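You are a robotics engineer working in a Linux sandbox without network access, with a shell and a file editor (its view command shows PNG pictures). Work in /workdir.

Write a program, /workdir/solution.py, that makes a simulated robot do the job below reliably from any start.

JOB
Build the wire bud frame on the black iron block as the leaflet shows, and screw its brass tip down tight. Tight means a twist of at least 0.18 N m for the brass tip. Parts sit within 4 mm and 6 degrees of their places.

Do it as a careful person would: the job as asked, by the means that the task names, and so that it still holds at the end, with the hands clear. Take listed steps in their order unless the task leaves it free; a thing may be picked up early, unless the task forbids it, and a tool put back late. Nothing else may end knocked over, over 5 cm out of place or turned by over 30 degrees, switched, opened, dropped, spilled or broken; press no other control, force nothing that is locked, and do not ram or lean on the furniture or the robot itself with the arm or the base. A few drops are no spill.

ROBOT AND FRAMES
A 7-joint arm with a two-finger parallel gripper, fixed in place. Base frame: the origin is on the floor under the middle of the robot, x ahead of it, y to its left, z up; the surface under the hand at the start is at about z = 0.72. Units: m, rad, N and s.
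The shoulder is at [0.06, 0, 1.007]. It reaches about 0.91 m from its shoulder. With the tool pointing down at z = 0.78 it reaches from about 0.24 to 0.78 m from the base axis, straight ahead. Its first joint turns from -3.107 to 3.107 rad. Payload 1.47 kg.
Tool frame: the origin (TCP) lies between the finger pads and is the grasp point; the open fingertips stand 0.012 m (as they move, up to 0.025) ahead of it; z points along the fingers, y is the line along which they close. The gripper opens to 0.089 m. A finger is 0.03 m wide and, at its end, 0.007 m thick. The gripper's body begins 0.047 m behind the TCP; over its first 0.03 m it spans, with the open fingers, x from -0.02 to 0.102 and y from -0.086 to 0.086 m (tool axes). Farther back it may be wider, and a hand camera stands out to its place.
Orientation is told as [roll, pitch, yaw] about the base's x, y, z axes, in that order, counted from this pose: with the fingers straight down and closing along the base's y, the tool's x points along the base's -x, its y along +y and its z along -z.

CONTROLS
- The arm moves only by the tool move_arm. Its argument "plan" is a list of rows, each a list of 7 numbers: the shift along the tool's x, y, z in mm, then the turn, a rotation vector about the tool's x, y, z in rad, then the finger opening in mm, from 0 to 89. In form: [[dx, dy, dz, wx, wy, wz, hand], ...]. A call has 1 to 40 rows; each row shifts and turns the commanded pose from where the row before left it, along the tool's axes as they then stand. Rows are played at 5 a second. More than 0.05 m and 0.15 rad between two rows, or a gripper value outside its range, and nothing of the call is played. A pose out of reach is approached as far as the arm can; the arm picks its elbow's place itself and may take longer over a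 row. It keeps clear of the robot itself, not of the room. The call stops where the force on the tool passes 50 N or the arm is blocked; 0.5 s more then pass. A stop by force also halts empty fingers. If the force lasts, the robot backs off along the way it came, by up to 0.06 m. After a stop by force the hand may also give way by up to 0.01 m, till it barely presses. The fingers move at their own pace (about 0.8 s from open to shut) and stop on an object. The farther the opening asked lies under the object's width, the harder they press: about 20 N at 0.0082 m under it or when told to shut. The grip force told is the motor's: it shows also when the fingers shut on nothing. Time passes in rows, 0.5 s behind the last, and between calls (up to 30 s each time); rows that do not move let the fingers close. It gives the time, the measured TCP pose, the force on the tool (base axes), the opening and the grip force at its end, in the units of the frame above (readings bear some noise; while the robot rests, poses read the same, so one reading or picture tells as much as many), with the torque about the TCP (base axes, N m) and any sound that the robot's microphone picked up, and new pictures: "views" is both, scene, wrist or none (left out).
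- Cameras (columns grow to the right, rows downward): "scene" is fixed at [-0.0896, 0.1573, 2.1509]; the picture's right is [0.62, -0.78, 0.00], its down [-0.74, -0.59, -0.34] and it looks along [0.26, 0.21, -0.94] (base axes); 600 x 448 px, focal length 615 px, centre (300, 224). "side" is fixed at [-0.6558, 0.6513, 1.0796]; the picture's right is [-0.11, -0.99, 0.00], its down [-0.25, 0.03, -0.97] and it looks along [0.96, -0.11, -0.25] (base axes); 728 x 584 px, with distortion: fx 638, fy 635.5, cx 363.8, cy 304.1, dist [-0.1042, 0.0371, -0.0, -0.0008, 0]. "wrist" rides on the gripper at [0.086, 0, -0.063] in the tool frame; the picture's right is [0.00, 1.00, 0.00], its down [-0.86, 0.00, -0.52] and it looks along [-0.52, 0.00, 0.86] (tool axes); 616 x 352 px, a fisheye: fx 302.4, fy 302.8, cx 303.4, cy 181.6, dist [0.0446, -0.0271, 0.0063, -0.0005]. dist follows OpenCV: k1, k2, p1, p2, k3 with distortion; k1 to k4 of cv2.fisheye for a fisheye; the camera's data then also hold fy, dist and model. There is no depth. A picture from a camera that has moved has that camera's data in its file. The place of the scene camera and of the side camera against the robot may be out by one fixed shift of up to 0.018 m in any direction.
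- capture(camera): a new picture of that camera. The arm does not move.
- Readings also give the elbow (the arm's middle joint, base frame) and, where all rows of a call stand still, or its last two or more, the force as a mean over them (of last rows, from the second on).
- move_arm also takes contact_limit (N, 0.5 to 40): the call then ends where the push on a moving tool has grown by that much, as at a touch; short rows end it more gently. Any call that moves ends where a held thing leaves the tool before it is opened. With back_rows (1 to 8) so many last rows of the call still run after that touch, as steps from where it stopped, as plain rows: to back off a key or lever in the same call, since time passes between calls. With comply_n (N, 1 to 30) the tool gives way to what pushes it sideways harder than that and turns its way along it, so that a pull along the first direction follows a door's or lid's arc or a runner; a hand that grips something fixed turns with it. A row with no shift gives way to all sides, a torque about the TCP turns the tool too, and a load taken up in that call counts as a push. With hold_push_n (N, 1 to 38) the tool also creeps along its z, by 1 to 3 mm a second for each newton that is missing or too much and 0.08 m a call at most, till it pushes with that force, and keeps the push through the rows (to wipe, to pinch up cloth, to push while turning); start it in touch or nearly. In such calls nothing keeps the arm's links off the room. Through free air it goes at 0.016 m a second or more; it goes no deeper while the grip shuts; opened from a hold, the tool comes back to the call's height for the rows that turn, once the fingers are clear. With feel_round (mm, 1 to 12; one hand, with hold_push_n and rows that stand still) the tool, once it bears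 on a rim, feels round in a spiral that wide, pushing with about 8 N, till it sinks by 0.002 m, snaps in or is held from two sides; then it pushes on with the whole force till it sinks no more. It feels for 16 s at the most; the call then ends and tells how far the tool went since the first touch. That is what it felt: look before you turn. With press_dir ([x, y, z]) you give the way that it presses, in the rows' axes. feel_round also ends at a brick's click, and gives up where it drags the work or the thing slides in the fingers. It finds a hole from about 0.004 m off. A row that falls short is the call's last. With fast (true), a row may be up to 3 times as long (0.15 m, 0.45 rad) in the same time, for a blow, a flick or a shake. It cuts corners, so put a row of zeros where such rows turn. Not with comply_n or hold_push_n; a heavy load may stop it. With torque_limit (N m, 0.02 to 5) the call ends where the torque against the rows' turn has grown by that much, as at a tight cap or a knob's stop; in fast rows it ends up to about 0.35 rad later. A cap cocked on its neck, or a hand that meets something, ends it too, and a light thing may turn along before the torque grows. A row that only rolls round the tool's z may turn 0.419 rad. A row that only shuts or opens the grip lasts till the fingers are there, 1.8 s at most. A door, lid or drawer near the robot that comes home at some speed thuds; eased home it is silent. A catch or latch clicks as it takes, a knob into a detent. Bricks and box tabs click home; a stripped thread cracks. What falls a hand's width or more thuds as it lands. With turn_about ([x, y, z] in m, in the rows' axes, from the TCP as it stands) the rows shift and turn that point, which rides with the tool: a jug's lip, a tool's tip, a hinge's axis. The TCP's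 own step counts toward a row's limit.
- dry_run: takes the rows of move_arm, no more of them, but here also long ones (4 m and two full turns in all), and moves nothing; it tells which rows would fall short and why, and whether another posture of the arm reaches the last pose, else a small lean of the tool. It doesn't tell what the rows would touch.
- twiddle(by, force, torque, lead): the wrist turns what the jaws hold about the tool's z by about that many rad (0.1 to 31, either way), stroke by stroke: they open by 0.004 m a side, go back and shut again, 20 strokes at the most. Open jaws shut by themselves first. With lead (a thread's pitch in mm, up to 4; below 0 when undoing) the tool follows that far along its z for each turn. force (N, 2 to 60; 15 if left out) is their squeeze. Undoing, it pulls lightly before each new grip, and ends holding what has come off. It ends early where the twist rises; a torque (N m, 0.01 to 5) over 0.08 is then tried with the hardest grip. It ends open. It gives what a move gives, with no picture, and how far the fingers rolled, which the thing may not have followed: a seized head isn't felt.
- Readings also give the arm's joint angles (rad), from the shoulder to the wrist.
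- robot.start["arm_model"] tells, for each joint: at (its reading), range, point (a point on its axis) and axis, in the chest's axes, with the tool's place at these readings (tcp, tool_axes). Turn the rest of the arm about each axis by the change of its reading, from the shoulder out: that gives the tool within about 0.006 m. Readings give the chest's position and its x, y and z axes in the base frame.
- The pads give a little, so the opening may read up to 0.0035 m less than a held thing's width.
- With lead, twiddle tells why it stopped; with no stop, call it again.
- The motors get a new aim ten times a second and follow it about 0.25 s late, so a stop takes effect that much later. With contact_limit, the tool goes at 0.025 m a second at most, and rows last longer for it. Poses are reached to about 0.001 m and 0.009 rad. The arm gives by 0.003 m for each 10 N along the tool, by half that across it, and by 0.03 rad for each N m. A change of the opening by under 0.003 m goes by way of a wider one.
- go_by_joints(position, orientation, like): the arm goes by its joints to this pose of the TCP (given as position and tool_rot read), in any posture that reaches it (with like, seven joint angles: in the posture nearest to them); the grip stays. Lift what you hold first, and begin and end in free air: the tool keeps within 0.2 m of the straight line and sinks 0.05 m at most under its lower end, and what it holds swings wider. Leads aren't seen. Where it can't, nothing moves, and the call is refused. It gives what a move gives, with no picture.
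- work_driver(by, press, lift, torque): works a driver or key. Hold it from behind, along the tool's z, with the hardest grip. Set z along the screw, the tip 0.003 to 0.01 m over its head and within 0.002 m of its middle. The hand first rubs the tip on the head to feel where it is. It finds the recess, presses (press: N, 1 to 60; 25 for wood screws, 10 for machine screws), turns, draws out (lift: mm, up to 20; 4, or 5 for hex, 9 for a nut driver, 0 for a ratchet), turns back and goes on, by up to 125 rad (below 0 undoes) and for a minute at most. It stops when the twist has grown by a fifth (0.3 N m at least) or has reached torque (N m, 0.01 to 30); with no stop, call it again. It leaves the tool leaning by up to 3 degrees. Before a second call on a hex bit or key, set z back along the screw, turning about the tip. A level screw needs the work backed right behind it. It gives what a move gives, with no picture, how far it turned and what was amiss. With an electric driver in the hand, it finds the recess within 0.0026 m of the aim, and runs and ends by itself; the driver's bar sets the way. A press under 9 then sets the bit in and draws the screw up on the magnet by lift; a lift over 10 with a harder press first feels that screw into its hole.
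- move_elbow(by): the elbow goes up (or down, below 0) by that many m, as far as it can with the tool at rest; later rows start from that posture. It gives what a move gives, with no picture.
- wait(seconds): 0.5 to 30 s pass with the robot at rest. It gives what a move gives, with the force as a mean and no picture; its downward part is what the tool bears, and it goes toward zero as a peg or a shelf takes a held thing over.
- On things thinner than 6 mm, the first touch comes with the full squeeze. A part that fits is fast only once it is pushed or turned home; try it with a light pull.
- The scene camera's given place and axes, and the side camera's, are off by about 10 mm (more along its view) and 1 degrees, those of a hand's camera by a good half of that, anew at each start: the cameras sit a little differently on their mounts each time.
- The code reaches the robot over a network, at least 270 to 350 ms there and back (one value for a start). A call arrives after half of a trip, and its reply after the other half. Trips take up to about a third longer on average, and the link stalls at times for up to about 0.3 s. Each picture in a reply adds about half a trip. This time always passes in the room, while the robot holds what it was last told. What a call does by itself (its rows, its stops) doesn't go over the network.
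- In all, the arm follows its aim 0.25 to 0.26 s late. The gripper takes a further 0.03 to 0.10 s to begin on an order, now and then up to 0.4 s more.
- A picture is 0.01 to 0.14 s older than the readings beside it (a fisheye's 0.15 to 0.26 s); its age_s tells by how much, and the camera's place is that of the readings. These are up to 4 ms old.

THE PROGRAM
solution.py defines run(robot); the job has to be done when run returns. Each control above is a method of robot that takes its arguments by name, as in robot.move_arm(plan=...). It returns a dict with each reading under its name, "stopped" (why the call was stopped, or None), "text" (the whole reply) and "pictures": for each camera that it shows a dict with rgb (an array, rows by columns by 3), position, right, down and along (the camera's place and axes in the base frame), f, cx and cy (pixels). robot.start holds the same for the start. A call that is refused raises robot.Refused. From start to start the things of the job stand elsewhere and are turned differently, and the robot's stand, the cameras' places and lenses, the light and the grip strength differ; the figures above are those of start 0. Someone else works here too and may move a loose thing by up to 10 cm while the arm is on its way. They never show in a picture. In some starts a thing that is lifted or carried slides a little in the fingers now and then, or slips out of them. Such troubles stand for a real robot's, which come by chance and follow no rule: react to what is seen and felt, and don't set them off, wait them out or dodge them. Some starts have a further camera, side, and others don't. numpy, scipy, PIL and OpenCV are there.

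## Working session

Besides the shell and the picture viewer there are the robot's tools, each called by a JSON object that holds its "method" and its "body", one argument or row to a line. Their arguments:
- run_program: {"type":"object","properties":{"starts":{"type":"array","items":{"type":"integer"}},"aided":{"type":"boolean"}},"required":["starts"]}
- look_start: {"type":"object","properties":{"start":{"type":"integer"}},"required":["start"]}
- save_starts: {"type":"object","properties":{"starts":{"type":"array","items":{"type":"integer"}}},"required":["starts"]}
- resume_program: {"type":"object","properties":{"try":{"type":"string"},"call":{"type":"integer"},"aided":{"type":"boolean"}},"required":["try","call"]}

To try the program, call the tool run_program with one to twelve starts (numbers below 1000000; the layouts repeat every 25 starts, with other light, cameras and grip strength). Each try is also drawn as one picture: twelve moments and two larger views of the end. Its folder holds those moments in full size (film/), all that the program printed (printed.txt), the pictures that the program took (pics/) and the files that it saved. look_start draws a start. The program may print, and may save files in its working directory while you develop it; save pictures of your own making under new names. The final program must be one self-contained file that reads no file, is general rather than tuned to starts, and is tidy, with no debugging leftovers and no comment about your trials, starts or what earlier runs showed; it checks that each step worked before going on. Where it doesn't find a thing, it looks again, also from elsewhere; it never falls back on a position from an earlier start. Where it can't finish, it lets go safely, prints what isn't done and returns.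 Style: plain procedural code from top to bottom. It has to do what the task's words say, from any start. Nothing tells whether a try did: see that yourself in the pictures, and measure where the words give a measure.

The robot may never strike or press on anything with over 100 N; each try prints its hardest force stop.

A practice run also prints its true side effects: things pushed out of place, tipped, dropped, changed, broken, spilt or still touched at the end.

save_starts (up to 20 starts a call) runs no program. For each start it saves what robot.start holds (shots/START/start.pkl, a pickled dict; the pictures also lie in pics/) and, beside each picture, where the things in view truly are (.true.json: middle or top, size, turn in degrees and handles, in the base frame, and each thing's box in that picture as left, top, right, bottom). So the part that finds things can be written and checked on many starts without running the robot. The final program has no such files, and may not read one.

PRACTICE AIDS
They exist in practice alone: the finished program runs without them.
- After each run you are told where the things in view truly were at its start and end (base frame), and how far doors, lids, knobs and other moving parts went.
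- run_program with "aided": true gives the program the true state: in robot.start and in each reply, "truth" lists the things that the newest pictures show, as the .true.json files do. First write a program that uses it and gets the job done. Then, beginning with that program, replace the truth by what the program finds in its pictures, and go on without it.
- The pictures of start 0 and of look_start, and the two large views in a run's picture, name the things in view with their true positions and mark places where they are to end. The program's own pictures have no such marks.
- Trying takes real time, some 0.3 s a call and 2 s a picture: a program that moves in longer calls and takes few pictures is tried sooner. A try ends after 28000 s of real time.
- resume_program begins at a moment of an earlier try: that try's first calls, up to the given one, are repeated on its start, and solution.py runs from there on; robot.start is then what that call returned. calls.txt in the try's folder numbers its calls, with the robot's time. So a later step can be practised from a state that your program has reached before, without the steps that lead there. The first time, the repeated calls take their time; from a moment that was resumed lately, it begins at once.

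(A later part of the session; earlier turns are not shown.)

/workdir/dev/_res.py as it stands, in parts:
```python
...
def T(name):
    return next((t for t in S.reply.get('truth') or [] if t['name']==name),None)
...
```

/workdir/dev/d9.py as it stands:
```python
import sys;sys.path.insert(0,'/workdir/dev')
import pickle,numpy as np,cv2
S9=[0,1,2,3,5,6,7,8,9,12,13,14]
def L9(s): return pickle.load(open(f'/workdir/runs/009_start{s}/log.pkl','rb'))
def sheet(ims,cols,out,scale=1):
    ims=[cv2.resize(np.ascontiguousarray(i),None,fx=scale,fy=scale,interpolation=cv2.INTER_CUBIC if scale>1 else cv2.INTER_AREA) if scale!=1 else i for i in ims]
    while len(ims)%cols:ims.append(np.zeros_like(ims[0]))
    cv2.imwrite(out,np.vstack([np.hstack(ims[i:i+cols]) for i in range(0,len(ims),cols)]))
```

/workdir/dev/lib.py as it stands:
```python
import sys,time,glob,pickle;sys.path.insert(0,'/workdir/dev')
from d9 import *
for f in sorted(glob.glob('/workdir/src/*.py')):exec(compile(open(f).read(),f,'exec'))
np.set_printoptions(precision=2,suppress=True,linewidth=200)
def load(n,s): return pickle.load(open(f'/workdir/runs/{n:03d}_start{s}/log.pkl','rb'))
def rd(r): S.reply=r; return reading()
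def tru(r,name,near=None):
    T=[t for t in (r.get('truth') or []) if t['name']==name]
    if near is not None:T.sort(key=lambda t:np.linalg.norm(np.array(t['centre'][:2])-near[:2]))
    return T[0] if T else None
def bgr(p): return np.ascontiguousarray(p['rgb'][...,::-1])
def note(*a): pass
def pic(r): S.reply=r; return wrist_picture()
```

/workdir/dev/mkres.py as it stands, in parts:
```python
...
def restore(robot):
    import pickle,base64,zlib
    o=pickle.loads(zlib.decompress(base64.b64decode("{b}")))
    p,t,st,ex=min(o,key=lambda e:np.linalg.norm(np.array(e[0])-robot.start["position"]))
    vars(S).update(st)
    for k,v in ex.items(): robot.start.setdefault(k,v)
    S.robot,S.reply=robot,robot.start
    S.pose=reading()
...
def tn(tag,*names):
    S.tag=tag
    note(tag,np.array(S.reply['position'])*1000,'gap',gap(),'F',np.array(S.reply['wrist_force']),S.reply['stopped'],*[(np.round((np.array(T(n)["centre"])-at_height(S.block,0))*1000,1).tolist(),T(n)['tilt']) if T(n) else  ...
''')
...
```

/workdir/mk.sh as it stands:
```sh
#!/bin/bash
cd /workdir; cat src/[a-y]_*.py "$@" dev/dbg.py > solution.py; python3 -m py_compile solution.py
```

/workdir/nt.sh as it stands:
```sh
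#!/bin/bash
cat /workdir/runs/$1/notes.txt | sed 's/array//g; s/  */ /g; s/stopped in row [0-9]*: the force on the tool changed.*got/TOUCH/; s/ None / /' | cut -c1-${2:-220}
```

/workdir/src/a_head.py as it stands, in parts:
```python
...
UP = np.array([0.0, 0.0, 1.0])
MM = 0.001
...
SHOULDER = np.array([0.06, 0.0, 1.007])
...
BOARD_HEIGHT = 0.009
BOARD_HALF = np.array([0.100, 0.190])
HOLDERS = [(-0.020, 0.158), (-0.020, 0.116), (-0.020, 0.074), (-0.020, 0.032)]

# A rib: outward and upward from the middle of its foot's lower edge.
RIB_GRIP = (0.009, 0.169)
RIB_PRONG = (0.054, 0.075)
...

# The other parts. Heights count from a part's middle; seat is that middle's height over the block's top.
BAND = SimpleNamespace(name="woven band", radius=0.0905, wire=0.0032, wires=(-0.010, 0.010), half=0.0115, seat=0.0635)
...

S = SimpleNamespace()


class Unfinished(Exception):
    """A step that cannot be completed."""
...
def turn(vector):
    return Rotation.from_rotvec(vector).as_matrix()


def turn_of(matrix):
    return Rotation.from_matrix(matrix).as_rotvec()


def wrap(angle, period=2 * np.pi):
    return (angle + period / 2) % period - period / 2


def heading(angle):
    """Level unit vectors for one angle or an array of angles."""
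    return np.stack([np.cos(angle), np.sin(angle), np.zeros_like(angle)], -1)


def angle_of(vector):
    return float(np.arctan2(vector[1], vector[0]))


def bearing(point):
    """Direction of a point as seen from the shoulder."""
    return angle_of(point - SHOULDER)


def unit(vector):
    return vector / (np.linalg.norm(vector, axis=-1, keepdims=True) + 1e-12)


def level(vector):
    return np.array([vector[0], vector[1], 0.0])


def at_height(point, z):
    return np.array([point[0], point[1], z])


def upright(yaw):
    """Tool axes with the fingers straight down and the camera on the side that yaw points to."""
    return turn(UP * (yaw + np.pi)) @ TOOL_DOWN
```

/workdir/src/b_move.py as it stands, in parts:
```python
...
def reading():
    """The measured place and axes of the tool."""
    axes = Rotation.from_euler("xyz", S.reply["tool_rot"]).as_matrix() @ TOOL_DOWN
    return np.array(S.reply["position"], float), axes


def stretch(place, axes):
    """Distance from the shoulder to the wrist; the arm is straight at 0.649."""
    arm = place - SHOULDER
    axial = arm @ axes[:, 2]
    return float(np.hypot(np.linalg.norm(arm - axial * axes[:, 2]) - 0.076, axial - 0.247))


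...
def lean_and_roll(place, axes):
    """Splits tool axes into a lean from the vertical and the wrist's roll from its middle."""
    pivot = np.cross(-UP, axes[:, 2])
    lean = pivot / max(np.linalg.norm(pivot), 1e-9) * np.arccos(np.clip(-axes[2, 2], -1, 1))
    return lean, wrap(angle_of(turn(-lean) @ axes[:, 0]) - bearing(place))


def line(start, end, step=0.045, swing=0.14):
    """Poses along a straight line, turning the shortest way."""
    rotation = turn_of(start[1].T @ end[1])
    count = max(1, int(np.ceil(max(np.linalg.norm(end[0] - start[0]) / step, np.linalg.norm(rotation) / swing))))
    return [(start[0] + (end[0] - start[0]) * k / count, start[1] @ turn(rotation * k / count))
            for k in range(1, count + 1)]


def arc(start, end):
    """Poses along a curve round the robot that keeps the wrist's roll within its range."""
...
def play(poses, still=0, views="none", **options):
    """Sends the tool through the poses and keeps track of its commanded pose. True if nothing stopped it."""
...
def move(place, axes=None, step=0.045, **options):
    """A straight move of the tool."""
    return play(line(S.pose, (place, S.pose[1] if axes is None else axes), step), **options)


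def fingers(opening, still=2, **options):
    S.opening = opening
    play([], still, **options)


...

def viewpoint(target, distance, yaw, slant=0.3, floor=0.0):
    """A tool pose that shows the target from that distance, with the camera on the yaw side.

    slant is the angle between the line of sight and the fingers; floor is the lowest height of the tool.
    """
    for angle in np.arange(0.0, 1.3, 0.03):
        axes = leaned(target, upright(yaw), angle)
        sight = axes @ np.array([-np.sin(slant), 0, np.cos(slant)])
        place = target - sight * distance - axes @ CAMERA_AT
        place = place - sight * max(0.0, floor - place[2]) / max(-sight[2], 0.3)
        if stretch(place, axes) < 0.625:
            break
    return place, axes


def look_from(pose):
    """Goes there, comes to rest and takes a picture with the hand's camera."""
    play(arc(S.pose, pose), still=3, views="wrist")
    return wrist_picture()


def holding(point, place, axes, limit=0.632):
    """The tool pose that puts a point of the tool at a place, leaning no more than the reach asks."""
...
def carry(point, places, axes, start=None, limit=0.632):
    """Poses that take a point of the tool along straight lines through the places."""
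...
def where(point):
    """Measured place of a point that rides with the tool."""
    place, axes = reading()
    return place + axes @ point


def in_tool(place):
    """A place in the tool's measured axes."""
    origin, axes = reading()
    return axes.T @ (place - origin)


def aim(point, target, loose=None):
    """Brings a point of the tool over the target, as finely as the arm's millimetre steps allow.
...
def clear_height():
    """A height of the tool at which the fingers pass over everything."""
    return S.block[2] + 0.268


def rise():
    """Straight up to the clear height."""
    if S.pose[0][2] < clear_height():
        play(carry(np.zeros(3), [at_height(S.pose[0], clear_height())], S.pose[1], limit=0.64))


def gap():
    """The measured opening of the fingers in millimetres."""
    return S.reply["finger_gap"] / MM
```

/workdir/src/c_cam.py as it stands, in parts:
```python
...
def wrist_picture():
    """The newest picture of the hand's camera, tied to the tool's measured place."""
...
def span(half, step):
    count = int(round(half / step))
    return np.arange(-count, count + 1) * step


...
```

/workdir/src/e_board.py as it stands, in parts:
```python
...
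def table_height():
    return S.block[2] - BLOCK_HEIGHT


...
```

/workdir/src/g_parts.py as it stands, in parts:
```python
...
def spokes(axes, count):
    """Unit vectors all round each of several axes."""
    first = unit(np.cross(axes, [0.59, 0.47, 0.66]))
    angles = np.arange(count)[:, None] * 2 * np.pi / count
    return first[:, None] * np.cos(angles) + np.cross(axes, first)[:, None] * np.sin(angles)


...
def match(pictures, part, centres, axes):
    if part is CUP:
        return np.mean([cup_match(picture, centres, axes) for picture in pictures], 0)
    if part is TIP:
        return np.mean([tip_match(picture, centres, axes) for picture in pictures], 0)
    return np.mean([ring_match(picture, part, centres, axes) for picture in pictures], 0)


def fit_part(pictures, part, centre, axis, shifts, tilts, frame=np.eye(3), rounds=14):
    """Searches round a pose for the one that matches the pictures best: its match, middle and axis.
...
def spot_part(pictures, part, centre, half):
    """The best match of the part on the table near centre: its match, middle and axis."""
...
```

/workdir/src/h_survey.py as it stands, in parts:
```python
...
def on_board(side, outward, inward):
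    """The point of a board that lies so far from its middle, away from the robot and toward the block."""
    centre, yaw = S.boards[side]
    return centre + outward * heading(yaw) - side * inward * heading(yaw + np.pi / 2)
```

```bash
cd /workdir && python3 - <<'E'
s=open('src/a_head.py').read()
s=s.replace('''
# A rib: outward''','''HOLDER_HALF, HOLDER_HEIGHT, RAIL_HEIGHT = (0.026, 0.012), 0.027, 0.020
RAILS = {1: [((-0.020, -0.090), (0.005, 0.052)), ((0.020, -0.090), (0.005, 0.052))],
         -1: [((0.0, -0.030), (0.086, 0.005)), ((0.0, -0.110), (0.086, 0.005))]}

# A rib: outward''')
a=s.index("# The other parts.");b=s.index("S = SimpleNamespace()")
s=s[:a]+'''# The other parts. Heights count from a part's middle, and seat is that middle's height over the block's top.
# The fingers take a part at the height grip, where it is width millimetres thick.
BAND = SimpleNamespace(name="woven band", radius=0.0905, half=0.0115, seat=0.0635, grip=0.006, width=4.0,
                       wire=0.0032, wires=(-0.010, 0.010))
LARGE_HOOP = SimpleNamespace(name="large hoop", radius=0.0725, half=0.0035, seat=0.121, grip=0.0, width=6.0,
                             wire=0.005, wires=(0.0,))
SMALL_HOOP = SimpleNamespace(name="small hoop", radius=0.036, half=0.0035, seat=0.166, grip=0.0, width=77.0,
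                             wire=0.005, wires=(0.0,))
CUP = SimpleNamespace(name="crown cup", radius=0.025, half=0.011, seat=0.205, grip=-0.001, width=50.0,
                      profile=np.array([(-11, 25), (4, 25), (11, 21)]) * MM)
TIP = SimpleNamespace(name="brass tip", radius=0.013, half=0.018, seat=0.234, grip=-0.010, width=26.0,
                      profile=np.array([(-18, 13), (-4.5, 13), (0, 11.2), (8, 5.8), (18, 1.3)]) * MM)

'''+s[b:]
s=s.replace('''def level(vector):''','''def angle_between(one, other):
    return float(np.arccos(np.clip(one @ other, -1, 1)))


def level(vector):''')
open('src/a_head.py','w').write(s)
s=open('src/b_move.py').read()
s=s.replace('''def viewpoint(''','''def elbow_up():
    """Brings the elbow back over the arm's line, so that the forearm stays high."""
    if abs(S.reply["joint angles"][2]) > 0.35:
        S.reply = S.robot.move_elbow(by=0.3)


def viewpoint(''')
open('src/b_move.py','w').write(s)
E
cat > src/j_grip.py <<'E'


# ---------------------------------------------------------------- choosing a grip

def on_table(outward, leftward):
    """The point of the table that lies so far from the block, away from the robot and to the left."""
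    yaw = (S.boards[1][1] + S.boards[-1][1]) / 2
    return at_height(S.block + outward * heading(yaw) + leftward * heading(yaw + np.pi / 2), table_height())


def ground(points, margin=0.0, but=None):
    """The height of whatever stands within margin of each point, leaving out one loose part."""
    heights = np.zeros(points.shape[:-1])
    for side, (centre, yaw) in S.boards.items():
        outward, inward = (points - centre) @ heading(yaw), (points - centre) @ heading(yaw - side * np.pi / 2)
        boxes = ([((0, 0), BOARD_HALF, BOARD_HEIGHT)] + [(*rail, RAIL_HEIGHT) for rail in RAILS[side]]
                 + [(holder, HOLDER_HALF, HOLDER_HEIGHT) for holder in HOLDERS])
        for middle, half, height in boxes:
            beyond = np.maximum(np.abs(outward - middle[0]) - half[0], np.abs(inward - middle[1]) - half[1])
            heights = np.maximum(heights, height * (beyond < margin))
    rounds = [(S.block, radius, height) for radius, height in FRAME_OUTLINE]
    rounds += [(centre, part.radius, centre[2] + part.half - table_height())
               for part, centre in S.loose.values() if part is not but]
    for centre, radius, height in rounds:
        heights = np.maximum(heights, height * (np.linalg.norm((points - centre)[..., :2], axis=-1) < radius + margin))
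    return table_height() + heights


def into_leaflet(points, centre):
    """How deep points reach into the space where the leaflet may lean, behind the block and behind centre."""
    origin = on_table(0, 0)
    outward, leftward = on_table(1, 0) - origin, on_table(0, 1) - origin
    foot = max(LEAFLET_NEAREST, (centre - origin) @ outward + 0.03)
    slope = np.minimum(((points - origin) @ outward - foot) * 1.4, 0.27)
    return (slope - (points - origin)[..., 2]).clip(0) * (np.abs((points - origin) @ leftward - 0.05) < 0.26)


def fingertip(opening):
    """How far the fingers' ends stand ahead of the TCP."""
    return float(np.interp(opening, [0, 26, 50, 65, 77, 89], [24, 25, 23.3, 20.5, 17, 12])) * MM


def finger_points(opening):
    """Points on the fingers' lower parts, in the tool's axes."""
    side, end = opening * MM / 2, fingertip(opening)
    return np.array([(x, way * (side + out), end - back) for x in span(0.015, 0.0075) for way in (-1, 1)
                     for out, back in ((0, 0), (0.007, 0), (0.014, 0.013))])


def hand_points(opening):
    """Points on the knuckles, the body, the camera and the wrist, in the tool's axes."""
    side = opening * MM / 2
    boxes = [(-0.015, 0.015, side + 0.017, 0.015), (-0.015, 0.015, max(0.052, side + 0.042), 0.040),
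             (-0.022, 0.022, 0.052, 0.047), (0.060, 0.110, 0.015, 0.065), (0.060, 0.110, 0.015, 0.100)]
    boxes += [(-0.045, 0.045, 0.050, back) for back in (0.09, 0.13, 0.17, 0.21, 0.25, 0.29)]
    return np.array([(x, y, -back) for near, far, half, back in boxes
                     for x in np.linspace(near, far, 3) for y in np.linspace(-half, half, 5)])


def pinched(part):
    """Whether a part is too wide to span, and is taken by its rim."""
    return part is BAND or part is LARGE_HOOP


def open_for(part):
    return min(89.0, part.width + 22.0)


def grip_choices(part, centre, axis):
    """Ways to take a part: the point between the fingers, the tool's axes, and how awkward that is."""
    first = unit(np.cross(UP, axis)) if axis[2] < 0.999 else unit(np.cross(axis, heading(S.boards[1][1])))
    middle = centre + part.grip * axis
    for angle in np.arange(48) * np.pi / 24:
        closing = turn(axis * angle) @ first
        square = np.stack([np.cross(closing, -axis), closing, -axis], 1)
        if pinched(part):
            for side in (-1, 1):
                for outward in (0.0,) if part is BAND else (0.25, 0.5):
                    for lean in span(0.6, 0.2):
                        axes = square @ turn([side * outward, 0, 0]) @ turn([0, lean, 0])
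                        awkward = 6 * abs(lean) + outward + side * closing @ heading(bearing(centre))
                        yield middle + side * part.radius * closing, axes, awkward
        else:
            for lean in span(2.2, 0.1):
                wanted = 0.5 if part is SMALL_HOOP else 0.0
                yield middle, square @ turn([0, lean, 0]), 5 * abs(lean - wanted) + (abs(lean - wanted) > 0.05)


def plan_grip(part, centre, axis):
    """The tool pose that takes a part most squarely while the hand keeps clear of everything else."""
    choices = [choice for choice in grip_choices(part, centre, axis) if choice[1][2, 2] < -0.45]
    points, axes, costs = (np.array(column) for column in zip(*choices))
    slant = np.arctan2(axes[:, 2, 0], -axes[:, 2, 2])
    pad = np.zeros_like(points)
    pad[:, 0] = -0.015 * np.clip(slant / 0.8, -1, 1)
    pad[:, 2] = fingertip(part.width)
    places = points - np.einsum("nij,nj->ni", axes, pad)
    places[:, 2] += (0.015 - np.abs(pad[:, 0])) * np.abs(np.sin(slant)) - 0.010

    def placed(tool_points):
        return places[:, None] + np.einsum("nij,kj->nki", axes, tool_points)

    tips = np.vstack([finger_points(part.width), finger_points(open_for(part))])
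    lift = (ground(placed(tips), 0.002, part) + 0.003 - placed(tips)[..., 2]).max(1).clip(0)
    places[:, 2] += lift
    costs += 300 * lift + 3000 * (lift - 0.011).clip(0)
    tips, hand = placed(tips), placed(hand_points(open_for(part)))
    for margin, weight in ((0.004, 200), (0.008, 80)):
        costs += weight * (ground(tips, margin, part) - tips[..., 2]).max(1).clip(0, 0.01)
    for margin, weight in ((0.0, 3000), (0.008, 500), (0.02, 100)):
        costs += weight * (ground(hand, margin, part) + margin - hand[..., 2]).max(1).clip(0, 0.02)
    costs += 100 * into_leaflet(hand, centre).max(1)
    for index, pose in enumerate(zip(places, axes)):
        lean, roll = lean_and_roll(*pose)
        inward = max(0.0, lean @ heading(bearing(centre) + np.pi / 2))
        costs[index] += (3000 * max(0.0, stretch(*pose) - 0.638) + 0.3 * abs(roll) + 20 * max(0.0, abs(roll) - 2.4)
                         + 30 * max(0.0, inward - 0.45) + 0.5 * np.linalg.norm(turn_of(S.pose[1].T @ pose[1])))
    best = costs.argmin()
    note('plan', part.name, 'cost', costs[best], 'lift', lift[best] * 1000, 'lean', np.linalg.norm(lean_and_roll(places[best], axes[best])[0]), 'roll', lean_and_roll(places[best], axes[best])[1])
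    if stretch(places[best], axes[best]) > 0.648:
        raise Unfinished(f"the {part.name} is out of reach")
    return places[best], axes[best]


# ---------------------------------------------------------------- picking a part up

def refit(pictures, part, centre, axis):
    """Refines the pose of a part on the table; it counts as lying flat if that fits about as well."""
    tilt = min(0.12, 0.003 / part.radius)
    free = fit_part(pictures, part, centre, axis, [0.002] * 3, [tilt] * 3)
    rim = free[1] + (part.radius - 0.002) * spokes(UP[None], 72)[0]
    resting = at_height(free[1], ground(rim, but=part).max() + part.half)
    flat = fit_part(pictures, part, resting, UP, [0.002, 0.002, 0.0003], [0.0] * 3, rounds=8)
    note('refit', part.name, free[0], flat[0], 'tilt', np.degrees(angle_between(free[2], UP)), (free[1] - flat[1]) * 1000)
    return flat if flat[0] > 0.95 * free[0] else free


def find_part(part, places):
    """Looks for a part, first at the given places, then all along the table: its middle, axis and pictures."""
    rise()
    for place in places + [on_table(outward, leftward) for outward, leftward in TABLE_SWEEP]:
        S.tag = 'search'
        picture = look_from(viewpoint(place, 0.38, bearing(place), 0.45, clear_height()))
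        score, centre, axis = spot_part([picture], part, place, 0.33)
        note('search', part.name, score, centre * 1000)
        if score < 0.35:
            continue
        S.tag = 'stereo'
        pictures = [look_from(viewpoint(centre, 0.33, bearing(centre) + yaw, 0.5, clear_height())) for yaw in (1.2, -1.2)]
        score, centre, axis = spot_part(pictures, part, centre, part.radius + 0.05)
        note('stereo', part.name, score, centre * 1000, axis)
        if score > 0.45:
            centre, axis = refit(pictures, part, centre, axis)[1:]
            if not pinched(part):
                S.loose[part.name] = (part, centre)
            return centre, axis, pictures
    raise Unfinished(f"the {part.name} was not found")


def hover(pose, height):
    """Goes to a height over a pose, from above unless the tool is nearly there, and takes a picture."""
    place, axes = pose
    poses = [S.pose]
    turning = np.linalg.norm(turn_of(S.pose[1].T @ holding(np.zeros(3), place + height * UP, axes, 0.64)[1]))
    if np.linalg.norm(level(place - S.pose[0])) > 0.03 or turning > 0.4:
        rise()
        play(arc(S.pose, holding(np.zeros(3), at_height(place, clear_height() + 0.02), axes)))
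        elbow_up()
    play(carry(np.zeros(3), [place + height * UP], axes, limit=0.64), still=3, views="wrist")
    return wrist_picture()


def approach(part, centre, axis, pictures):
    """Comes down over a part, looking on the way: the grip and the part's pose, or None if it has gone."""
    S.opening = open_for(part)
    pose = plan_grip(part, centre, axis)
    for height in (0.13, 0.05, 0.05, 0.05):
        S.tag = 'hover'
        pictures = pictures + [hover(pose, height)]
        _, centre, axis = refit(pictures, part, centre, axis)
        newest = match(pictures[-1:], part, centre[None], axis[None])[0]
        note('hover', part.name, newest, centre * 1000, axis)
        if newest < 0.35:
            return None
        before, pose = pose, plan_grip(part, centre, axis)
        if height < 0.1 and np.linalg.norm(turn_of(before[1].T @ pose[1])) < 0.3:
            break
    else:
        hover(pose, 0.05)
    return pose, centre, axis


def pick(part, places):
    """Finds a part and grips it; gives its middle and its axis in the tool's axes."""
    for _ in range(6):
        centre, axis, pictures = find_part(part, places)
        places = [centre]
        found = approach(part, centre, axis, pictures)
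        if found is None:
            continue
        (place, axes), centre, axis = found
        S.tag = 'reach'
        play(carry(np.zeros(3), [place + 0.035 * UP], axes, limit=0.645))
        play(carry(np.zeros(3), [place], axes, limit=0.648), contact_limit=4.0)
        if np.linalg.norm(reading()[0] - place) < 0.005:
            S.tag = 'shut'
            fingers(max(0.0, part.width - 12), 3, views="wrist")
            note('shut', part.name, gap(), np.array(S.reply['wrist_force']))
            if abs(gap() - part.width) < 3.0:
                return as_held(part, centre, axis)
            fingers(open_for(part))
        note('MISSED', part.name, (reading()[0] - place) * 1000)
    raise Unfinished(f"the {part.name} could not be gripped")


def as_held(part, centre, axis):
    """A part's middle and axis in the tool's axes, as the closing fingers leave them."""
    middle, axis = in_tool(centre), reading()[1].T @ axis
    if pinched(part):
        return middle, axis
    return middle * [1, 0, 1], unit(axis * [1, 0, 1])


def see_held(part, held):
    """Measures in the newest picture how a part sits in the fingers now; None if it is not there."""
    place, axes = reading()
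    if pinched(part):
        shifts, tilts = [0.004, 0.001, 0.004], [0.03, 0.04, 0.0]
    else:
        shifts, tilts = [0.003, 0.0003, 0.003], [0.005, 0.06, 0.0]
    score, centre, axis = fit_part([wrist_picture()], part, place + axes @ held[0], axes @ held[1], shifts, tilts, axes)
    note('held', part.name, score, 'moved', (in_tool(centre) - held[0]) * 1000, np.degrees(np.cross(held[1], axes.T @ axis)))
    return (in_tool(centre), axes.T @ axis) if score > 0.25 else None


def still_held(part):
    return abs(gap() - part.width) < 3.0


def levelled(axis, yaw):
    """Tool axes that hold a part's axis upright, with the fingers closing along yaw."""
    closing = unit(np.array([0.0, 1.0, 0.0]) - axis[1] * axis)
    return turn(UP * yaw) @ np.stack([closing, np.cross(axis, closing), axis])


def bring(held, place, axes):
    """Lifts the held part, carries it over everything and lowers it to a place. True if nothing stopped it."""
    middle, high = held[0], S.block[2] + 0.275
    S.tag = 'carry'
    poses = line(S.pose, holding(middle, where(middle) + 0.03 * UP, S.pose[1], 0.645), 0.01)
    poses += carry(middle, [at_height(where(middle), high)], S.pose[1], poses[-1], 0.64)
    poses += arc(poses[-1], holding(middle, at_height(place, high), axes))
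    poses += carry(middle, [place], axes, poses[-1], 0.64)
    return play(poses, still=3, views="wrist")


def let_go(part):
    """Opens the fingers and draws them up and away."""
    S.tag = 'release'
    fingers(min(89.0, part.width + 12), 3)
    move(S.pose[0] + 0.03 * unit(UP - S.pose[1][:, 2]), step=0.015)
    rise()
E
cat > src/k_steps.py <<'E'


# ---------------------------------------------------------------- band and hoops

def seat_of(part):
    return S.block + part.seat * UP


def closing_yaw(place):
    """The direction of the fingers' closing line at a place, if the wrist keeps its present roll."""
    return angle_of(S.pose[1][:, 1]) + bearing(place) - bearing(S.pose[0])


def seated(part):
    """Looks at the frame from two sides and tells whether a part sits in its place."""
    rise()
    seat = seat_of(part)
    S.tag = 'check'
    pictures = [look_from(viewpoint(seat, 0.26, bearing(seat) + yaw, 0.55, clear_height() + 0.02)) for yaw in (0.9, -0.9)]
    tilt = min(0.06, 0.004 / part.radius)
    score, centre, axis = fit_part(pictures, part, seat, UP, [0.002, 0.002, 0.004], [tilt, tilt, 0.0])
    note('seated', part.name, score, (centre - seat) * 1000, np.degrees(angle_between(axis, UP)))
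    return True


def lower_ring(part, held, yaw):
    """Lowers a ring that hangs over the frame onto its prongs. True if it got there."""
    seat = seat_of(part)
    for _ in range(3):
        held = see_held(part, held) or held
        top = S.pose
        S.tag = 'lower'
        play(carry(held[0], [at_height(seat, where(held[0])[2]), seat + 0.07 * UP], levelled(held[1], yaw)), still=1)
        aim(held[0], seat)
        move(S.pose[0] + (seat[2] - 0.001 - where(held[0])[2]) * UP, contact_limit=2.5, views="wrist")
        note('lowered', part.name, (where(held[0]) - seat) * 1000, S.reply['stopped'] is not None, gap())
        if not still_held(part):
            return False
        if where(held[0])[2] < seat[2] + 0.012:
            return True
        play(line(S.pose, top), still=3, views="wrist")
    raise Unfinished(f"the {part.name} does not go down over the ribs")


def set_ring(part, home):
    places = [home]
    for _ in range(4):
        held = pick(part, places)
        places = [where(held[0])]
        if pinched(part):
            yaw = bearing(S.block) + np.pi * (held[0][1] < 0)
        else:
            yaw = closing_yaw(S.block)
        yaw += wrap(S.yaw + np.pi / 8 - yaw, np.pi / 4)
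        if bring(held, S.block + 0.255 * UP, levelled(held[1], yaw)) and lower_ring(part, held, yaw):
            let_go(part)
            if seated(part):
                S.loose.pop(part.name, None)
                return
        note('LOST', part.name, S.reply['text'].splitlines()[-1][:60], S.reply['position'])
    raise Unfinished(f"the {part.name} is not on its prongs")


# ---------------------------------------------------------------- cup and tip

def onto_stud(part, held, yaw, depth):
    """Lowers a part that hangs over the stud until its middle is under the height depth. True if it got there."""
    seat = seat_of(part)
    for attempt, (across, along) in enumerate(STUD_PROBES):
        if attempt % 4 == 0:
            held = see_held(part, held) or held
            play(carry(held[0], [at_height(seat, depth + 0.012)], levelled(held[1], yaw), limit=0.64), still=1)
        S.tag = 'stud'
        target = seat + (across * heading(yaw) + along * heading(yaw + np.pi / 2)) * MM
        aim(held[0], target)
        top = S.pose[0]
        miss = where(held[0]) - seat
        move(top + (seat[2] - 0.004 - where(held[0])[2]) * UP, contact_limit=4.0, views="wrist")
        note('stud', part.name, across, along, miss[:2] * 1000, where(held[0])[2] * 1000, gap())
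        if not still_held(part):
            return False
        if where(held[0])[2] < depth:
            return True
        move(top, still=2, views="wrist")
    raise Unfinished(f"the {part.name} does not go onto the stud")


def set_cup():
    places = [S.loose[CUP.name][1]]
    for _ in range(4):
        held = pick(CUP, places)
        places = [where(held[0])]
        yaw = closing_yaw(S.block)
        if (bring(held, S.block + 0.245 * UP, levelled(held[1], yaw))
                and onto_stud(CUP, held, yaw, seat_of(CUP)[2] + 0.007)):
            let_go(CUP)
            if seated(CUP):
                del S.loose[CUP.name]
                return
        note('LOST', CUP.name, S.reply['text'].splitlines()[-1][:60], S.reply['position'])
    raise Unfinished("the crown cup is not on the rod")


def put_down_tip(held):
    """Puts the tip on a free part of the left board: standing if the grip allows, else pointing at the robot."""
    spot = on_board(1, 0.055, 0.050)
    spot = min((spot, on_board(1, -0.072, -0.008)), key=lambda place: abs(np.linalg.norm(place - SHOULDER) - 0.62))
    lean = np.arctan2(held[1][0], -held[1][2])
    if abs(lean) < 1.05:
        axes, height = levelled(held[1], bearing(spot) - np.pi / 2 * (1 if lean > -0.3 else -1)), TIP.half
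    else:
        axes, height = turn(heading(bearing(spot) + np.pi / 2) * -np.pi / 2) @ levelled(held[1], bearing(spot) + np.pi / 2 * np.sign(lean)), TIP.radius
    if bring(held, spot + (height + 0.015) * UP, axes):
        S.tag = 'putdown'
        move(S.pose[0] - 0.022 * UP, contact_limit=3.0)
        let_go(TIP)
    return spot


def screw_down():
    """Turns the tip until it is tight. True if it went down the thread's length and the twist was reached."""
    for _ in range(6):
        S.tag = 'screw'
        S.reply = S.robot.twiddle(by=20.0, force=15.0, torque=TWIST, lead=THREAD_PITCH)
        S.pose, S.opening = reading(), gap()
        note('twiddle', S.reply['text'].splitlines()[-3:], S.pose[0] * 1000)
        if "rose to the torque" in S.reply["text"]:
            return True
    return False


def set_tip():
    places = [S.loose[TIP.name][1]]
    for _ in range(7):
        held = pick(TIP, places)
        places = [where(held[0])]
        if angle_between(held[1], -UP) > 0.03 or angle_between(reading()[1] @ held[1], UP) > 0.03:
            places.insert(0, put_down_tip(held))
            continue
        yaw = bearing(S.block) - np.pi / 2
        if (bring(held, S.block + 0.256 * UP, levelled(held[1], yaw))
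                and onto_stud(TIP, held, yaw, seat_of(TIP)[2] + 0.009)):
            screw_down()
            let_go(TIP)
            if seated(TIP):
                return
        note('LOST', TIP.name, S.reply['text'].splitlines()[-1][:60], S.reply['position'])
    raise Unfinished("the brass tip is not screwed down")


def set_rings():
    set_ring(BAND, on_board(1, 0.0, -0.090))
    for part in (CUP, TIP):
        find_part(part, [on_table(0.0, -0.25), on_table(0.0, -0.48)])
    set_ring(LARGE_HOOP, on_board(-1, 0.0, -0.080))
    set_ring(SMALL_HOOP, on_board(1, 0.0, -0.090))
E
python3 - <<'E'
s=open('/workdir/src/a_head.py').read()
s=s.replace("S = SimpleNamespace()\n",'''THREAD_PITCH, TWIST = 1.25, 0.27

# The frame as an obstacle (radius, height over the table), and how near the block the leaflet's foot may stand.
FRAME_OUTLINE = [(0.026, 0.285), (0.047, 0.205), (0.083, 0.160), (0.099, 0.108)]
LEAFLET_NEAREST = 0.115

# Places to look at when a part is sought (from the block: away from the robot, to the left).
TABLE_SWEEP = [(0.0, -0.55), (0.1, -0.3), (-0.1, -0.15), (0.1, 0.0), (-0.1, 0.15), (0.05, 0.4), (-0.1, -0.4)]

# Offsets in millimetres at which a part is tried on the stud: along and across the fingers' closing line.
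STUD_PROBES = [(0, 0), (0, 1.4), (0, -1.4), (1.2, 0), (-1.2, 0), (0, 0), (0, 2.8), (0, -2.8),
               (1.2, 1.4), (-1.2, 1.4), (1.2, -1.4), (-1.2, -1.4), (0, 0), (0, 4.2), (0, -4.2), (0, 0)]

S = SimpleNamespace()
''')
open('/workdir/src/a_head.py','w').write(s)
E
cat > dev/x6.py <<'E'
def run(robot):
    restore(robot)
    S.loose={}
    set_rings()
    set_cup()
    set_tip()
E
cat > /tmp/a.py <<'E'
exec(open('dev/lib.py').read())
def note(*a): print(*[f'{x:.2f}' if isinstance(x,float) else x for x in a])
for s in (3,12,14,6):
    L=load(12,s); vars(S).update(L[-1]['state']); S.loose={}
    g=lambda n: np.array(next(tru(r,n) for r in L[::-1] if tru(r,n))['centre'])
    S.loose={CUP.name:(CUP,g('crown cup')),TIP.name:(TIP,g('brass tip'))}
    t0=time.time()
    for part,n in ((BAND,'woven wire band'),(LARGE_HOOP,'large twisted hoop'),(SMALL_HOOP,'small twisted hoop'),(CUP,'crown cup'),(TIP,'brass tip')):
        p,a=plan_grip(part,g(n),UP if (s,part.name)!=(6,TIP.name) else heading(1.))
        print('   ',a.T@(g(n)-p)*1000,a.T@UP,round(stretch(p,a),3))
    print(time.time()-t0)
E
python3 /tmp/a.py
```

```text
plan woven band cost 0.22 lift 0.00 lean 0.00 roll 1.72
    [ 0.   90.5  20.15] [ 0.  0. -1.] 0.599
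plan large hoop cost 1.33 lift 4.31 lean 0.25 roll -1.27
    [  0.   -71.65  36.66] [ 0.   -0.25 -0.97] 0.364
plan small hoop cost 1.38 lift 0.00 lean 0.50 roll 0.92
    [-5.87 -0.   10.59] [ 0.48  0.   -0.88] 0.628
plan crown cup cost 2.39 lift 5.51 lean 0.00 roll -2.37
    [ 0.    0.   17.81] [ 0.  0. -1.] 0.562
plan brass tip cost 3.79 lift 5.51 lean 0.10 roll -1.92
    [ 0.56 -0.   11.88] [-0.1  0.  -1. ] 0.635
5.19643235206604
plan woven band cost -0.22 lift 0.00 lean 0.00 roll 0.44
    [ 0.   90.5  20.15] [ 0.  0. -1.] 0.474
plan large hoop cost 1.68 lift 3.81 lean 0.25 roll 2.27
    [ 0.   71.78 36.17] [ 0.    0.25 -0.97] 0.563
plan small hoop cost 0.58 lift 0.00 lean 0.50 roll 0.71
    [-5.87  0.   10.59] [ 0.48  0.   -0.88] 0.443
plan crown cup cost 0.52 lift 0.00 lean 0.00 roll 0.64
    [ 0.   0.  12.3] [ 0.  0. -1.] 0.442
plan brass tip cost 7.35 lift 5.00 lean 0.80 roll 0.15
    [-4.24  0.   14.55] [ 0.72  0.   -0.7 ] 0.637
5.478533744812012
plan woven band cost -0.53 lift 0.00 lean 0.00 roll 1.35
    [ 0.   90.5  20.15] [ 0.  0. -1.] 0.392
plan large hoop cost 1.28 lift 2.84 lean 0.25 roll 2.16
    [ 0.   72.02 35.23] [ 0.    0.25 -0.97] 0.465
plan small hoop cost 0.64 lift 0.00 lean 0.50 roll 1.13
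    [-5.87 -0.   10.59] [ 0.48  0.   -0.88] 0.443
plan crown cup cost 4.02 lift 2.04 lean 0.20 roll 0.62
    [-2.41  0.   16.71] [ 0.2   0.   -0.98] 0.634
plan brass tip cost 7.71 lift 4.04 lean 0.80 roll -0.02
    [-3.55 -0.   13.88] [ 0.72  0.   -0.7 ] 0.638
4.468110799789429
plan woven band cost 0.09 lift 0.00 lean 0.00 roll 1.74
    [-0.   90.5  20.15] [ 0.  0. -1.] 0.505
plan large hoop cost 1.35 lift 3.69 lean 0.25 roll -1.10
    [ -0.   -71.81  36.06] [ 0.   -0.25 -0.97] 0.523
plan small hoop cost 1.16 lift 0.00 lean 0.50 roll 1.46
    [-5.87  0.   10.59] [ 0.48  0.   -0.88] 0.592
plan crown cup cost 2.92 lift 2.89 lean 0.00 roll -2.37
    [ 0.    0.   15.19] [ 0.  0. -1.] 0.405
plan brass tip cost 13.00 lift 4.23 lean 0.26 roll 0.56
    [ 6.19 -0.44 24.05] [ 0.23 -0.13 -0.97] 0.63
3.6816513538360596
```

```bash
cd /workdir && python3 - <<'E'
s=open('src/j_grip.py').read()
a=s.index("def plan_grip(");b=s.index("# ---------------------------------------------------------------- picking")
s=s[:a]+'''def placed(places, axes, tool_points):
    """Where points of the tool come to lie in each of several poses."""
    return places[:, None] + np.einsum("nij,kj->nki", axes, tool_points)


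def hindrance(part, centre, places, axes):
    """A cost for each of several poses at a part: near obstacles, at the end of the reach, or with a twisted wrist."""
    tips, hand = (placed(places, axes, points(open_for(part))) for points in (finger_points, hand_points))
    costs = 100 * into_leaflet(hand, centre).max(1)
    for margin, weight in ((0.004, 200), (0.008, 80)):
        costs += weight * (ground(tips, margin, part) - tips[..., 2]).max(1).clip(0, 0.01)
    for margin, weight in ((0.0, 3000), (0.008, 300), (0.02, 50)):
        costs += weight * (ground(hand, margin, part) + margin - hand[..., 2]).max(1).clip(0, 0.02)
    for index, pose in enumerate(zip(places, axes)):
        lean, roll = lean_and_roll(*pose)
        inward = lean @ heading(bearing(centre) + np.pi / 2)
        costs[index] += (3000 * max(0.0, stretch(*pose) - 0.638) + 0.3 * abs(roll) + 5 * max(0.0, abs(roll) - 2.4)
                         + 30 * max(0.0, inward - 0.5) + 0.5 * np.linalg.norm(turn_of(S.pose[1].T @ pose[1])))
    return costs


def plan_grip(part, centre, axis):
    """The tool pose that takes a part most squarely while the hand keeps clear of everything else."""
    choices = [choice for choice in grip_choices(part, centre, axis) if choice[1][2, 2] < -0.45]
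    points, axes, costs = (np.array(column) for column in zip(*choices))
    slant = np.arctan2(axes[:, 2, 0], -axes[:, 2, 2])
    pad = np.zeros_like(points)
    pad[:, 0] = -0.015 * np.clip(slant / 0.8, -1, 1)
    pad[:, 2] = fingertip(part.width)
    places = points - np.einsum("nij,nj->ni", axes, pad)
    places[:, 2] += (0.015 - np.abs(pad[:, 0])) * np.abs(np.sin(slant)) - 0.010
    tips = placed(places, axes, np.vstack([finger_points(part.width), finger_points(open_for(part))]))
    lift = (ground(tips, 0.002, part) + 0.003 - tips[..., 2]).max(1).clip(0)
    places[:, 2] += lift
    costs += 300 * (lift - 0.005).clip(0) + 3000 * (lift - 0.011).clip(0) + hindrance(part, centre, places, axes)
    best = costs.argmin()
    note('plan', part.name, 'cost', costs[best], 'lift', lift[best] * 1000, 'lean', np.linalg.norm(lean_and_roll(places[best], axes[best])[0]), 'roll', lean_and_roll(places[best], axes[best])[1])
    if stretch(places[best], axes[best]) > 0.648:
        raise Unfinished(f"the {part.name} is out of reach")
    return places[best], axes[best]


'''+s[b:]
s=s.replace('''                wanted = 0.5 if part is SMALL_HOOP else 0.0
                yield middle, square @ turn([0, lean, 0]), 5 * abs(lean - wanted) + (abs(lean - wanted) > 0.05)
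''','''                off = abs(lean - (0.5 if part is SMALL_HOOP else 0.0))
                yield middle, square @ turn([0, lean, 0]), 5 * off + (off > 0.05) + 8 * (not can_stand(lean))
''')
s=s.replace('''def grip_choices(''','''def can_stand(lean):
    """Whether the hand clears the table when it stands up a part that it holds with this lean."""
    return -0.55 < lean < 1.15


def grip_choices(''')
s=s.replace("for angle in np.arange(48) * np.pi / 24:","for angle in np.arange(36) * np.pi / 18:")
open('src/j_grip.py','w').write(s)
s=open('src/k_steps.py').read()
a=s.index("def put_down_tip(");b=s.index("def screw_down(")
s=s[:a]+'''def put_down_tip(held):
    """Puts the tip on a free part of a board: standing if the grip allows, else lying where it can be stood up."""
    standing = can_stand(np.arctan2(held[1][0], -held[1][2]))
    attitude = levelled(held[1], 0.0) if standing else S.pose[1]
    axes = np.array([turn(UP * yaw) @ attitude for yaw in np.arange(24) * np.pi / 12])
    options = []
    for spot in (on_board(*spot) + (TIP.half if standing else TIP.radius) * UP for spot in FREE_SPOTS):
        for cost, choice in zip(hindrance(TIP, spot, spot - axes @ held[0], axes), axes):
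            next_grip = turn(np.cross(UP, choice @ held[1]) * 0.5) @ upright(0.0)
            options.append((cost + 3000 * max(0.0, stretch(spot, next_grip) - 0.63), spot, choice))
    _, spot, axes = min(options, key=lambda option: option[0])
    note('putdown', _, standing, spot * 1000)
    if bring(held, spot + 0.015 * UP, axes):
        S.tag = 'putdown'
        move(S.pose[0] - 0.024 * UP, contact_limit=3.0)
        let_go(TIP)
    return spot


'''+s[b:]
open('src/k_steps.py','w').write(s)
s=open('src/a_head.py').read()
s=s.replace("\n# A rib: outward","FREE_SPOTS = [(1, 0.055, 0.130), (1, 0.055, 0.040), (-1, 0.055, 0.130), (-1, 0.055, 0.060), (-1, 0.0, -0.070)]\n\n# A rib: outward")
open('src/a_head.py','w').write(s)
E
python3 /tmp/a.py | grep plan | tail -6; python3 dev/mkres.py dev/x6.py 12:1:-1 12:3:-1 12:6:-1 12:7:-1 12:2:-1 11:0:-1 11:8:-1
```

```text
plan brass tip cost 6.48 lift 4.04 lean 0.80 roll 0.02
plan woven band cost 0.09 lift 0.00 lean 0.00 roll 1.79
plan large hoop cost 0.29 lift 3.69 lean 0.25 roll -1.00
plan small hoop cost 1.14 lift 0.00 lean 0.50 roll 1.59
plan crown cup cost 1.46 lift 2.89 lean 0.00 roll -2.37
plan brass tip cost 19.72 lift 3.74 lean 0.29 roll 0.55
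012_start1 call 77
012_start3 call 87
012_start6 call 90
012_start7 call 99
012_start2 call 137
011_start0 call 105
011_start8 call 108
```

{"method": "resume_program", "body": {
  "try": "012_start1",
  "call": 77,
  "aided": true
}}

```text
start 1: the program ran to its end; ended at 807 s after 129 calls; force stops 0; side effects: none; picture: runs/016_start1/film.png
truly, at the start (base frame, m): iron block middle [0.463, 0.337, 0.848], turned -54.0 degrees; wire rib middle [0.348, 0.447, 0.846], turned 44.0 degrees; wire rib middle [0.319, 0.477, 0.846], turned 44.0 degrees; wire rib middle [0.29, 0.507, 0.846], turned 44.0 degrees; wire rib middle [0.261, 0.537, 0.846], turned 44.0 degrees; wire rib middle [0.57, 0.233, 0.846], turned 43.0 degrees; wire rib middle [0.599, 0.202, 0.846], turned 43.0 degrees; wire rib middle [0.627, 0.171, 0.846], turned 43.0 degrees; wire rib middle [0.656, 0.14, 0.846], turned 43.0 degrees; woven wire band middle [0.184, 0.627, 0.74], turned -46.0 degrees; large twisted hoop middle [0.741, 0.061, 0.744], turned -47.0 degrees; small twisted hoop middle [0.184, 0.627, 0.744], turned -46.0 degrees; crown cup middle [0.734, 0.068, 0.74], turned -47.0 degrees; brass tip middle [0.751, 0.338, 0.738], turned -162.0 degrees; long piece of binding wire middle [0.469, 0.533, 0.721]; parts board middle [0.687, 0.119, 0.733], turned -47.0 degrees
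truly, at the end (base frame, m): iron block middle [0.463, 0.337, 0.848], turned -54.0 degrees; wire rib middle [0.472, 0.391, 0.843], turned 81.0 degrees; wire rib middle [0.43, 0.381, 0.843], turned 126.0 degrees; wire rib middle [0.409, 0.345, 0.843], turned 171.0 degrees; wire rib middle [0.418, 0.306, 0.843], turned -144.0 degrees; wire rib middle [0.508, 0.37, 0.843], turned 36.0 degrees; wire rib middle [0.518, 0.329, 0.843], turned -9.0 degrees; wire rib middle [0.496, 0.293, 0.843], turned -54.0 degrees; wire rib middle [0.457, 0.283, 0.843], turned -99.0 degrees; woven wire band middle [0.462, 0.336, 0.813], turned -82.0 degrees; large twisted hoop middle [0.464, 0.336, 0.871], turned -23.0 degrees; small twisted hoop middle [0.462, 0.337, 0.916], turned -66.0 degrees; crown cup middle [0.462, 0.337, 0.955], turned -17.0 degrees; brass tip middle [0.463, 0.337, 0.984], turned 133.0 degrees; leaflet middle [0.613, 0.593, 0.853], turned -50.0 degrees
truly, parts that move: long hooked wire end middle turns from 0 (shut) to 178 (open) degrees: 0 at the start, 0 to 0 on the way, 0 at the end; long hooked wire end tip turns from 0 (shut) to 178 (open) degrees: 0 at the start, 0 to 0 on the way, 0 at the end
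```

```bash
cd /workdir && ./nt.sh 016_start1 170
```

```text
[1|226] search woven band 0.741 [184.43 626.41 738.87]
[3|237] stereo woven band 0.674 [184.74 626.99 740.28] [ 0. -0. 1.]
[3|237] refit woven band 0.674 0.674 tilt 0.057 [-0.02 -0.01 0. ]
[3|237] plan woven band cost -0.518 lift 0.000 lean 0.000 roll -1.260
[6|248] refit woven band 0.705 0.702 tilt 0.210 [ 0.03 0. -0.18]
[6|248] hover woven band 0.7628069 [184.87 627.01 740.26] [0. 0. 1.]
[6|248] plan woven band cost -0.586 lift 0.000 lean 0.000 roll -1.259
[7|253] refit woven band 0.703 0.702 tilt 0.151 [ 0.17 -0.03 -0.05]
[7|253] hover woven band 0.71068525 [184.66 627.1 740.34] [0. 0. 1.]
[7|253] plan woven band cost -0.586 lift 0.000 lean 0.000 roll -1.260
[10|262] shut woven band 4.100 [-0.6 -0.4 0.8]
[11|267] held woven band 0.491 moved [-0.09 2.16 2.36] [-0.61 -1. -0.01]
[13|274] lowered woven band [0.08 0.24 0.32] True 4.100
[18|289] seated woven band 0.491 [-0.71 -1.13 -1.67] 1.648
[19|292] search crown cup 0.969 [732.26 64.95 734.24]
[21|302] stereo crown cup 0.954 [734.07 67.88 740.57] [ 0. -0.06 1. ]
[21|302] refit crown cup 0.954 0.952 tilt 4.351 [0. 0.46 0.79]
[22|308] search brass tip 0.807 [751.57 333.19 740.91]
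[24|318] stereo brass tip 0.853 [750.32 337.49 739.06] [-0.04 0. 1. ]
[24|318] refit brass tip 0.853 0.846 tilt 2.452 [-0.34 -0. 1.03]
[25|325] search large hoop 0.899 [740.21 60.39 740.87]
[27|335] stereo large hoop 0.869 [741.07 60.82 743.62] [0. 0.01 1. ]
[27|335] refit large hoop 0.869 0.867 tilt 0.434 [-0.02 0.07 0.26]
[27|335] plan large hoop cost -0.230 lift 4.239 lean 0.250 roll -1.003
[29|342] refit large hoop 0.881 0.881 tilt 0.183 [-0.05 -0.05 0.21]
[29|342] hover large hoop 0.9091993 [741.21 60.81 743.34] [0. 0. 1.]
[29|342] plan large hoop cost -0.324 lift 4.261 lean 0.250 roll -1.003
[30|346] refit large hoop 0.870 0.870 tilt 0.162 [0.04 0.03 0.23]
[30|346] hover large hoop 0.8382465 [741.1 60.8 743.35] [0. 0. 1.]
[30|346] plan large hoop cost -0.324 lift 4.250 lean 0.250 roll -1.003
[33|354] shut large hoop 6.900 [ 0. -0.2 -0.2]
[34|360] held large hoop 0.706 moved [0.21 1.66 1.7 ] [-0.17 -0.86 0.22]
[36|365] lowered large hoop [ 0.09 -0.17 -0.39] False 6.900
[41|379] seated large hoop 0.664 [ 1.39 -0.96 0.17] 0.496
[42|384] search small hoop 0.835 [184.93 626.94 743.38]
[44|393] stereo small hoop 0.796 [184.37 627.52 743.5 ] [0.01 0.01 1. ]
[44|393] refit small hoop 0.796 0.794 tilt 1.043 [-0.08 0.15 0.03]
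[44|393] plan small hoop cost 0.548 lift 5.016 lean 0.500 roll -0.780
[47|403] refit small hoop 0.804 0.801 tilt 1.247 [0.33 0.06 0.68]
[47|403] hover small hoop 0.8176181 [184.56 627.2 743.36] [0. 0. 1.]
[47|403] plan small hoop cost 0.251 lift 5.057 lean 0.500 roll -0.780
[48|407] refit small hoop 0.818 0.812 tilt 1.943 [0.37 0.14 0.6 ]
[48|407] hover small hoop 0.8432808 [184.61 627.18 743.42] [0. 0. 1.]
[48|407] plan small hoop cost 0.234 lift 4.993 lean 0.500 roll -0.780
[51|414] shut small hoop 76.600 [-0.7 -1.8 1.9]
[52|420] held small hoop 0.663 moved [0.79 0.35 0.19] [-0.09 0.48 -0.05]
[55|427] lowered small hoop [-0.23 0.26 -0.08] True 76.600
[60|440] seated small hoop 0.627 [-0.44 0.56 -0.2 ] 2.473
[61|443] search crown cup 0.980 [729.63 67.72 731.87]
[63|453] stereo crown cup 0.960 [734.13 67.96 740.1 ] [-0.01 -0.06 1. ]
[63|453] refit crown cup 0.960 0.958 tilt 3.432 [0.05 0.47 0.33]
[63|453] plan crown cup cost 0.420 lift 2.995 lean 0.000 roll -1.076
[66|461] refit crown cup 0.942 0.940 tilt 2.949 [0.11 0.42 0.09]
[66|461] hover crown cup 0.904 [734.25 67.19 739.84] [0. 0. 1.]
[66|461] plan crown cup cost 0.323 lift 2.964 lean 0.000 roll -1.075
[67|465] refit crown cup 0.735 0.735 tilt 0.174 [0.04 0.01 0.05]
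[67|465] hover crown cup 0.121 [734.32 67.22 739.8 ] [0. 0. 1.]
[69|472] search crown cup 0.982 [776.08 113.75 735.65]
[71|482] stereo crown cup 0.963 [777.97 112.08 739.88] [ 0. -0.06 1. ]
[71|482] refit crown cup 0.963 0.960 tilt 3.432 [0.03 0.45 0.16]
[71|482] plan crown cup cost 1.947 lift 2.976 lean 0.100 roll -0.956
[74|490] refit crown cup 0.947 0.946 tilt 1.736 [0.11 0.22 0.19]
[74|490] hover crown cup 0.919 [778.07 111.68 739.82] [0. 0. 1.]
[74|490] plan crown cup cost 1.807 lift 2.981 lean 0.100 roll -0.956
[75|495] refit crown cup 0.923 0.921 tilt 1.991 [-0.11 0.09 0.32]
[75|495] hover crown cup 0.847 [778.27 111.78 739.85] [0. 0. 1.]
[75|495] plan crown cup cost 1.787 lift 2.951 lean 0.100 roll -0.956
[78|504] shut crown cup 49.900 [ 0.1 -1.1 0.6]
[79|510] held crown cup 0.822 moved [ 0.79 0.35 -0.55] [-0.01 0.19 -0. ]
[81|514] stud crown cup 0 0 [-0.51 -0.2 ] 955.279 49.900
[86|527] seated crown cup 0.817 [-0.75 0.44 -0.34] 1.228
[87|530] search brass tip 0.770 [750.57 337.85 736.02]
[89|541] stereo brass tip 0.847 [750.9 337.06 737.79] [ 0.01 -0.03 1. ]
[89|541] refit brass tip 0.847 0.846 tilt 1.761 [ 0.15 -0.26 -0.02]
[89|541] plan brass tip cost 3.013 lift 5.011 lean 0.300 roll -0.559
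[91|550] refit brass tip 0.783 0.782 tilt 1.534 [ 0.09 -0.17 -0.06]
[91|550] hover brass tip 0.656 [750.95 337.29 737.79] [0. 0. 1.]
[91|550] plan brass tip cost 2.672 lift 5.016 lean 0.300 roll -0.559
[92|553] refit brass tip 0.754 0.753 tilt 1.496 [ 0.2 -0.31 0.03]
[92|553] hover brass tip 0.665 [750.86 337.25 737.79] [0. 0. 1.]
[92|553] plan brass tip cost 2.672 lift 5.015 lean 0.300 roll -0.559
[95|561] shut brass tip 25.600 [ 0.2 -0.2 0. ]
[95|561] putdown 0.145 True [685.39 201.08 746.8 ]
[101|576] search brass tip 0.680 [687.8 201.86 741.57]
[103|586] stereo brass tip 0.744 [685.45 200.53 746.43] [-0.01 -0.08 1. ]
[103|586] refit brass tip 0.744 0.738 tilt 4.824 [-0.34 -0.47 -0.41]
[103|586] plan brass tip cost 0.408 lift 4.972 lean 0.000 roll -1.112
[106|597] refit brass tip 0.732 0.725 tilt 3.830 [-0.09 -0.57 -0.41]
[106|597] hover brass tip 0.702 [685.83 201.13 746.85] [0. 0. 1.]
[106|597] plan brass tip cost 0.334 lift 4.949 lean 0.000 roll -1.112
[107|600] refit brass tip 0.731 0.728 tilt 1.475 [-0.1 -0.22 0.14]
[107|600] hover brass tip 0.741 [685.75 200.91 746.81] [0. 0. 1.]
[107|600] plan brass tip cost 0.334 lift 4.994 lean 0.000 roll -1.112
[110|608] shut brass tip 25.500 [0.1 0.5 0.5]
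[111|615] held brass tip 0.880 moved [ 1.08 0.23 -0.68] [-0.15 -4.63 -0. ]
[115|620] stud brass tip 0 0 [0.11 0.37] 994.591 25.500
[118|625] stud brass tip 0 1.400 [1.31 0.67] 995.795 25.500
[122|631] stud brass tip 0 -1.400 [-1.39 -1.23] 992.795 25.500
[123|693] twiddle ['chest axes: [[1.0, 0.0, 0.0], [0.0, 1.0, 0.0], [0.0, 0.0, 1.0]]', 'fingers rolled: 18.326', 'strokes: 7'] [ 461.6 335.9 1002.4]
[124|753] twiddle ['chest axes: [[1.0, 0.0, 0.0], [0.0, 1.0, 0.0], [0.0, 0.0, 1.0]]', 'fingers rolled: 15.708', 'strokes: 6'] [ 461.5 336. 1000.5]
[125|797] twiddle ['fingers rolled: 6.336', 'strokes: 5', 'stopped: the twist at the wrist rose to the torque asked for'] [ 461.5 335.6 1000. ]
[129|806] seated brass tip 0.789 [0.12 0.42 0.11] 2.915
```

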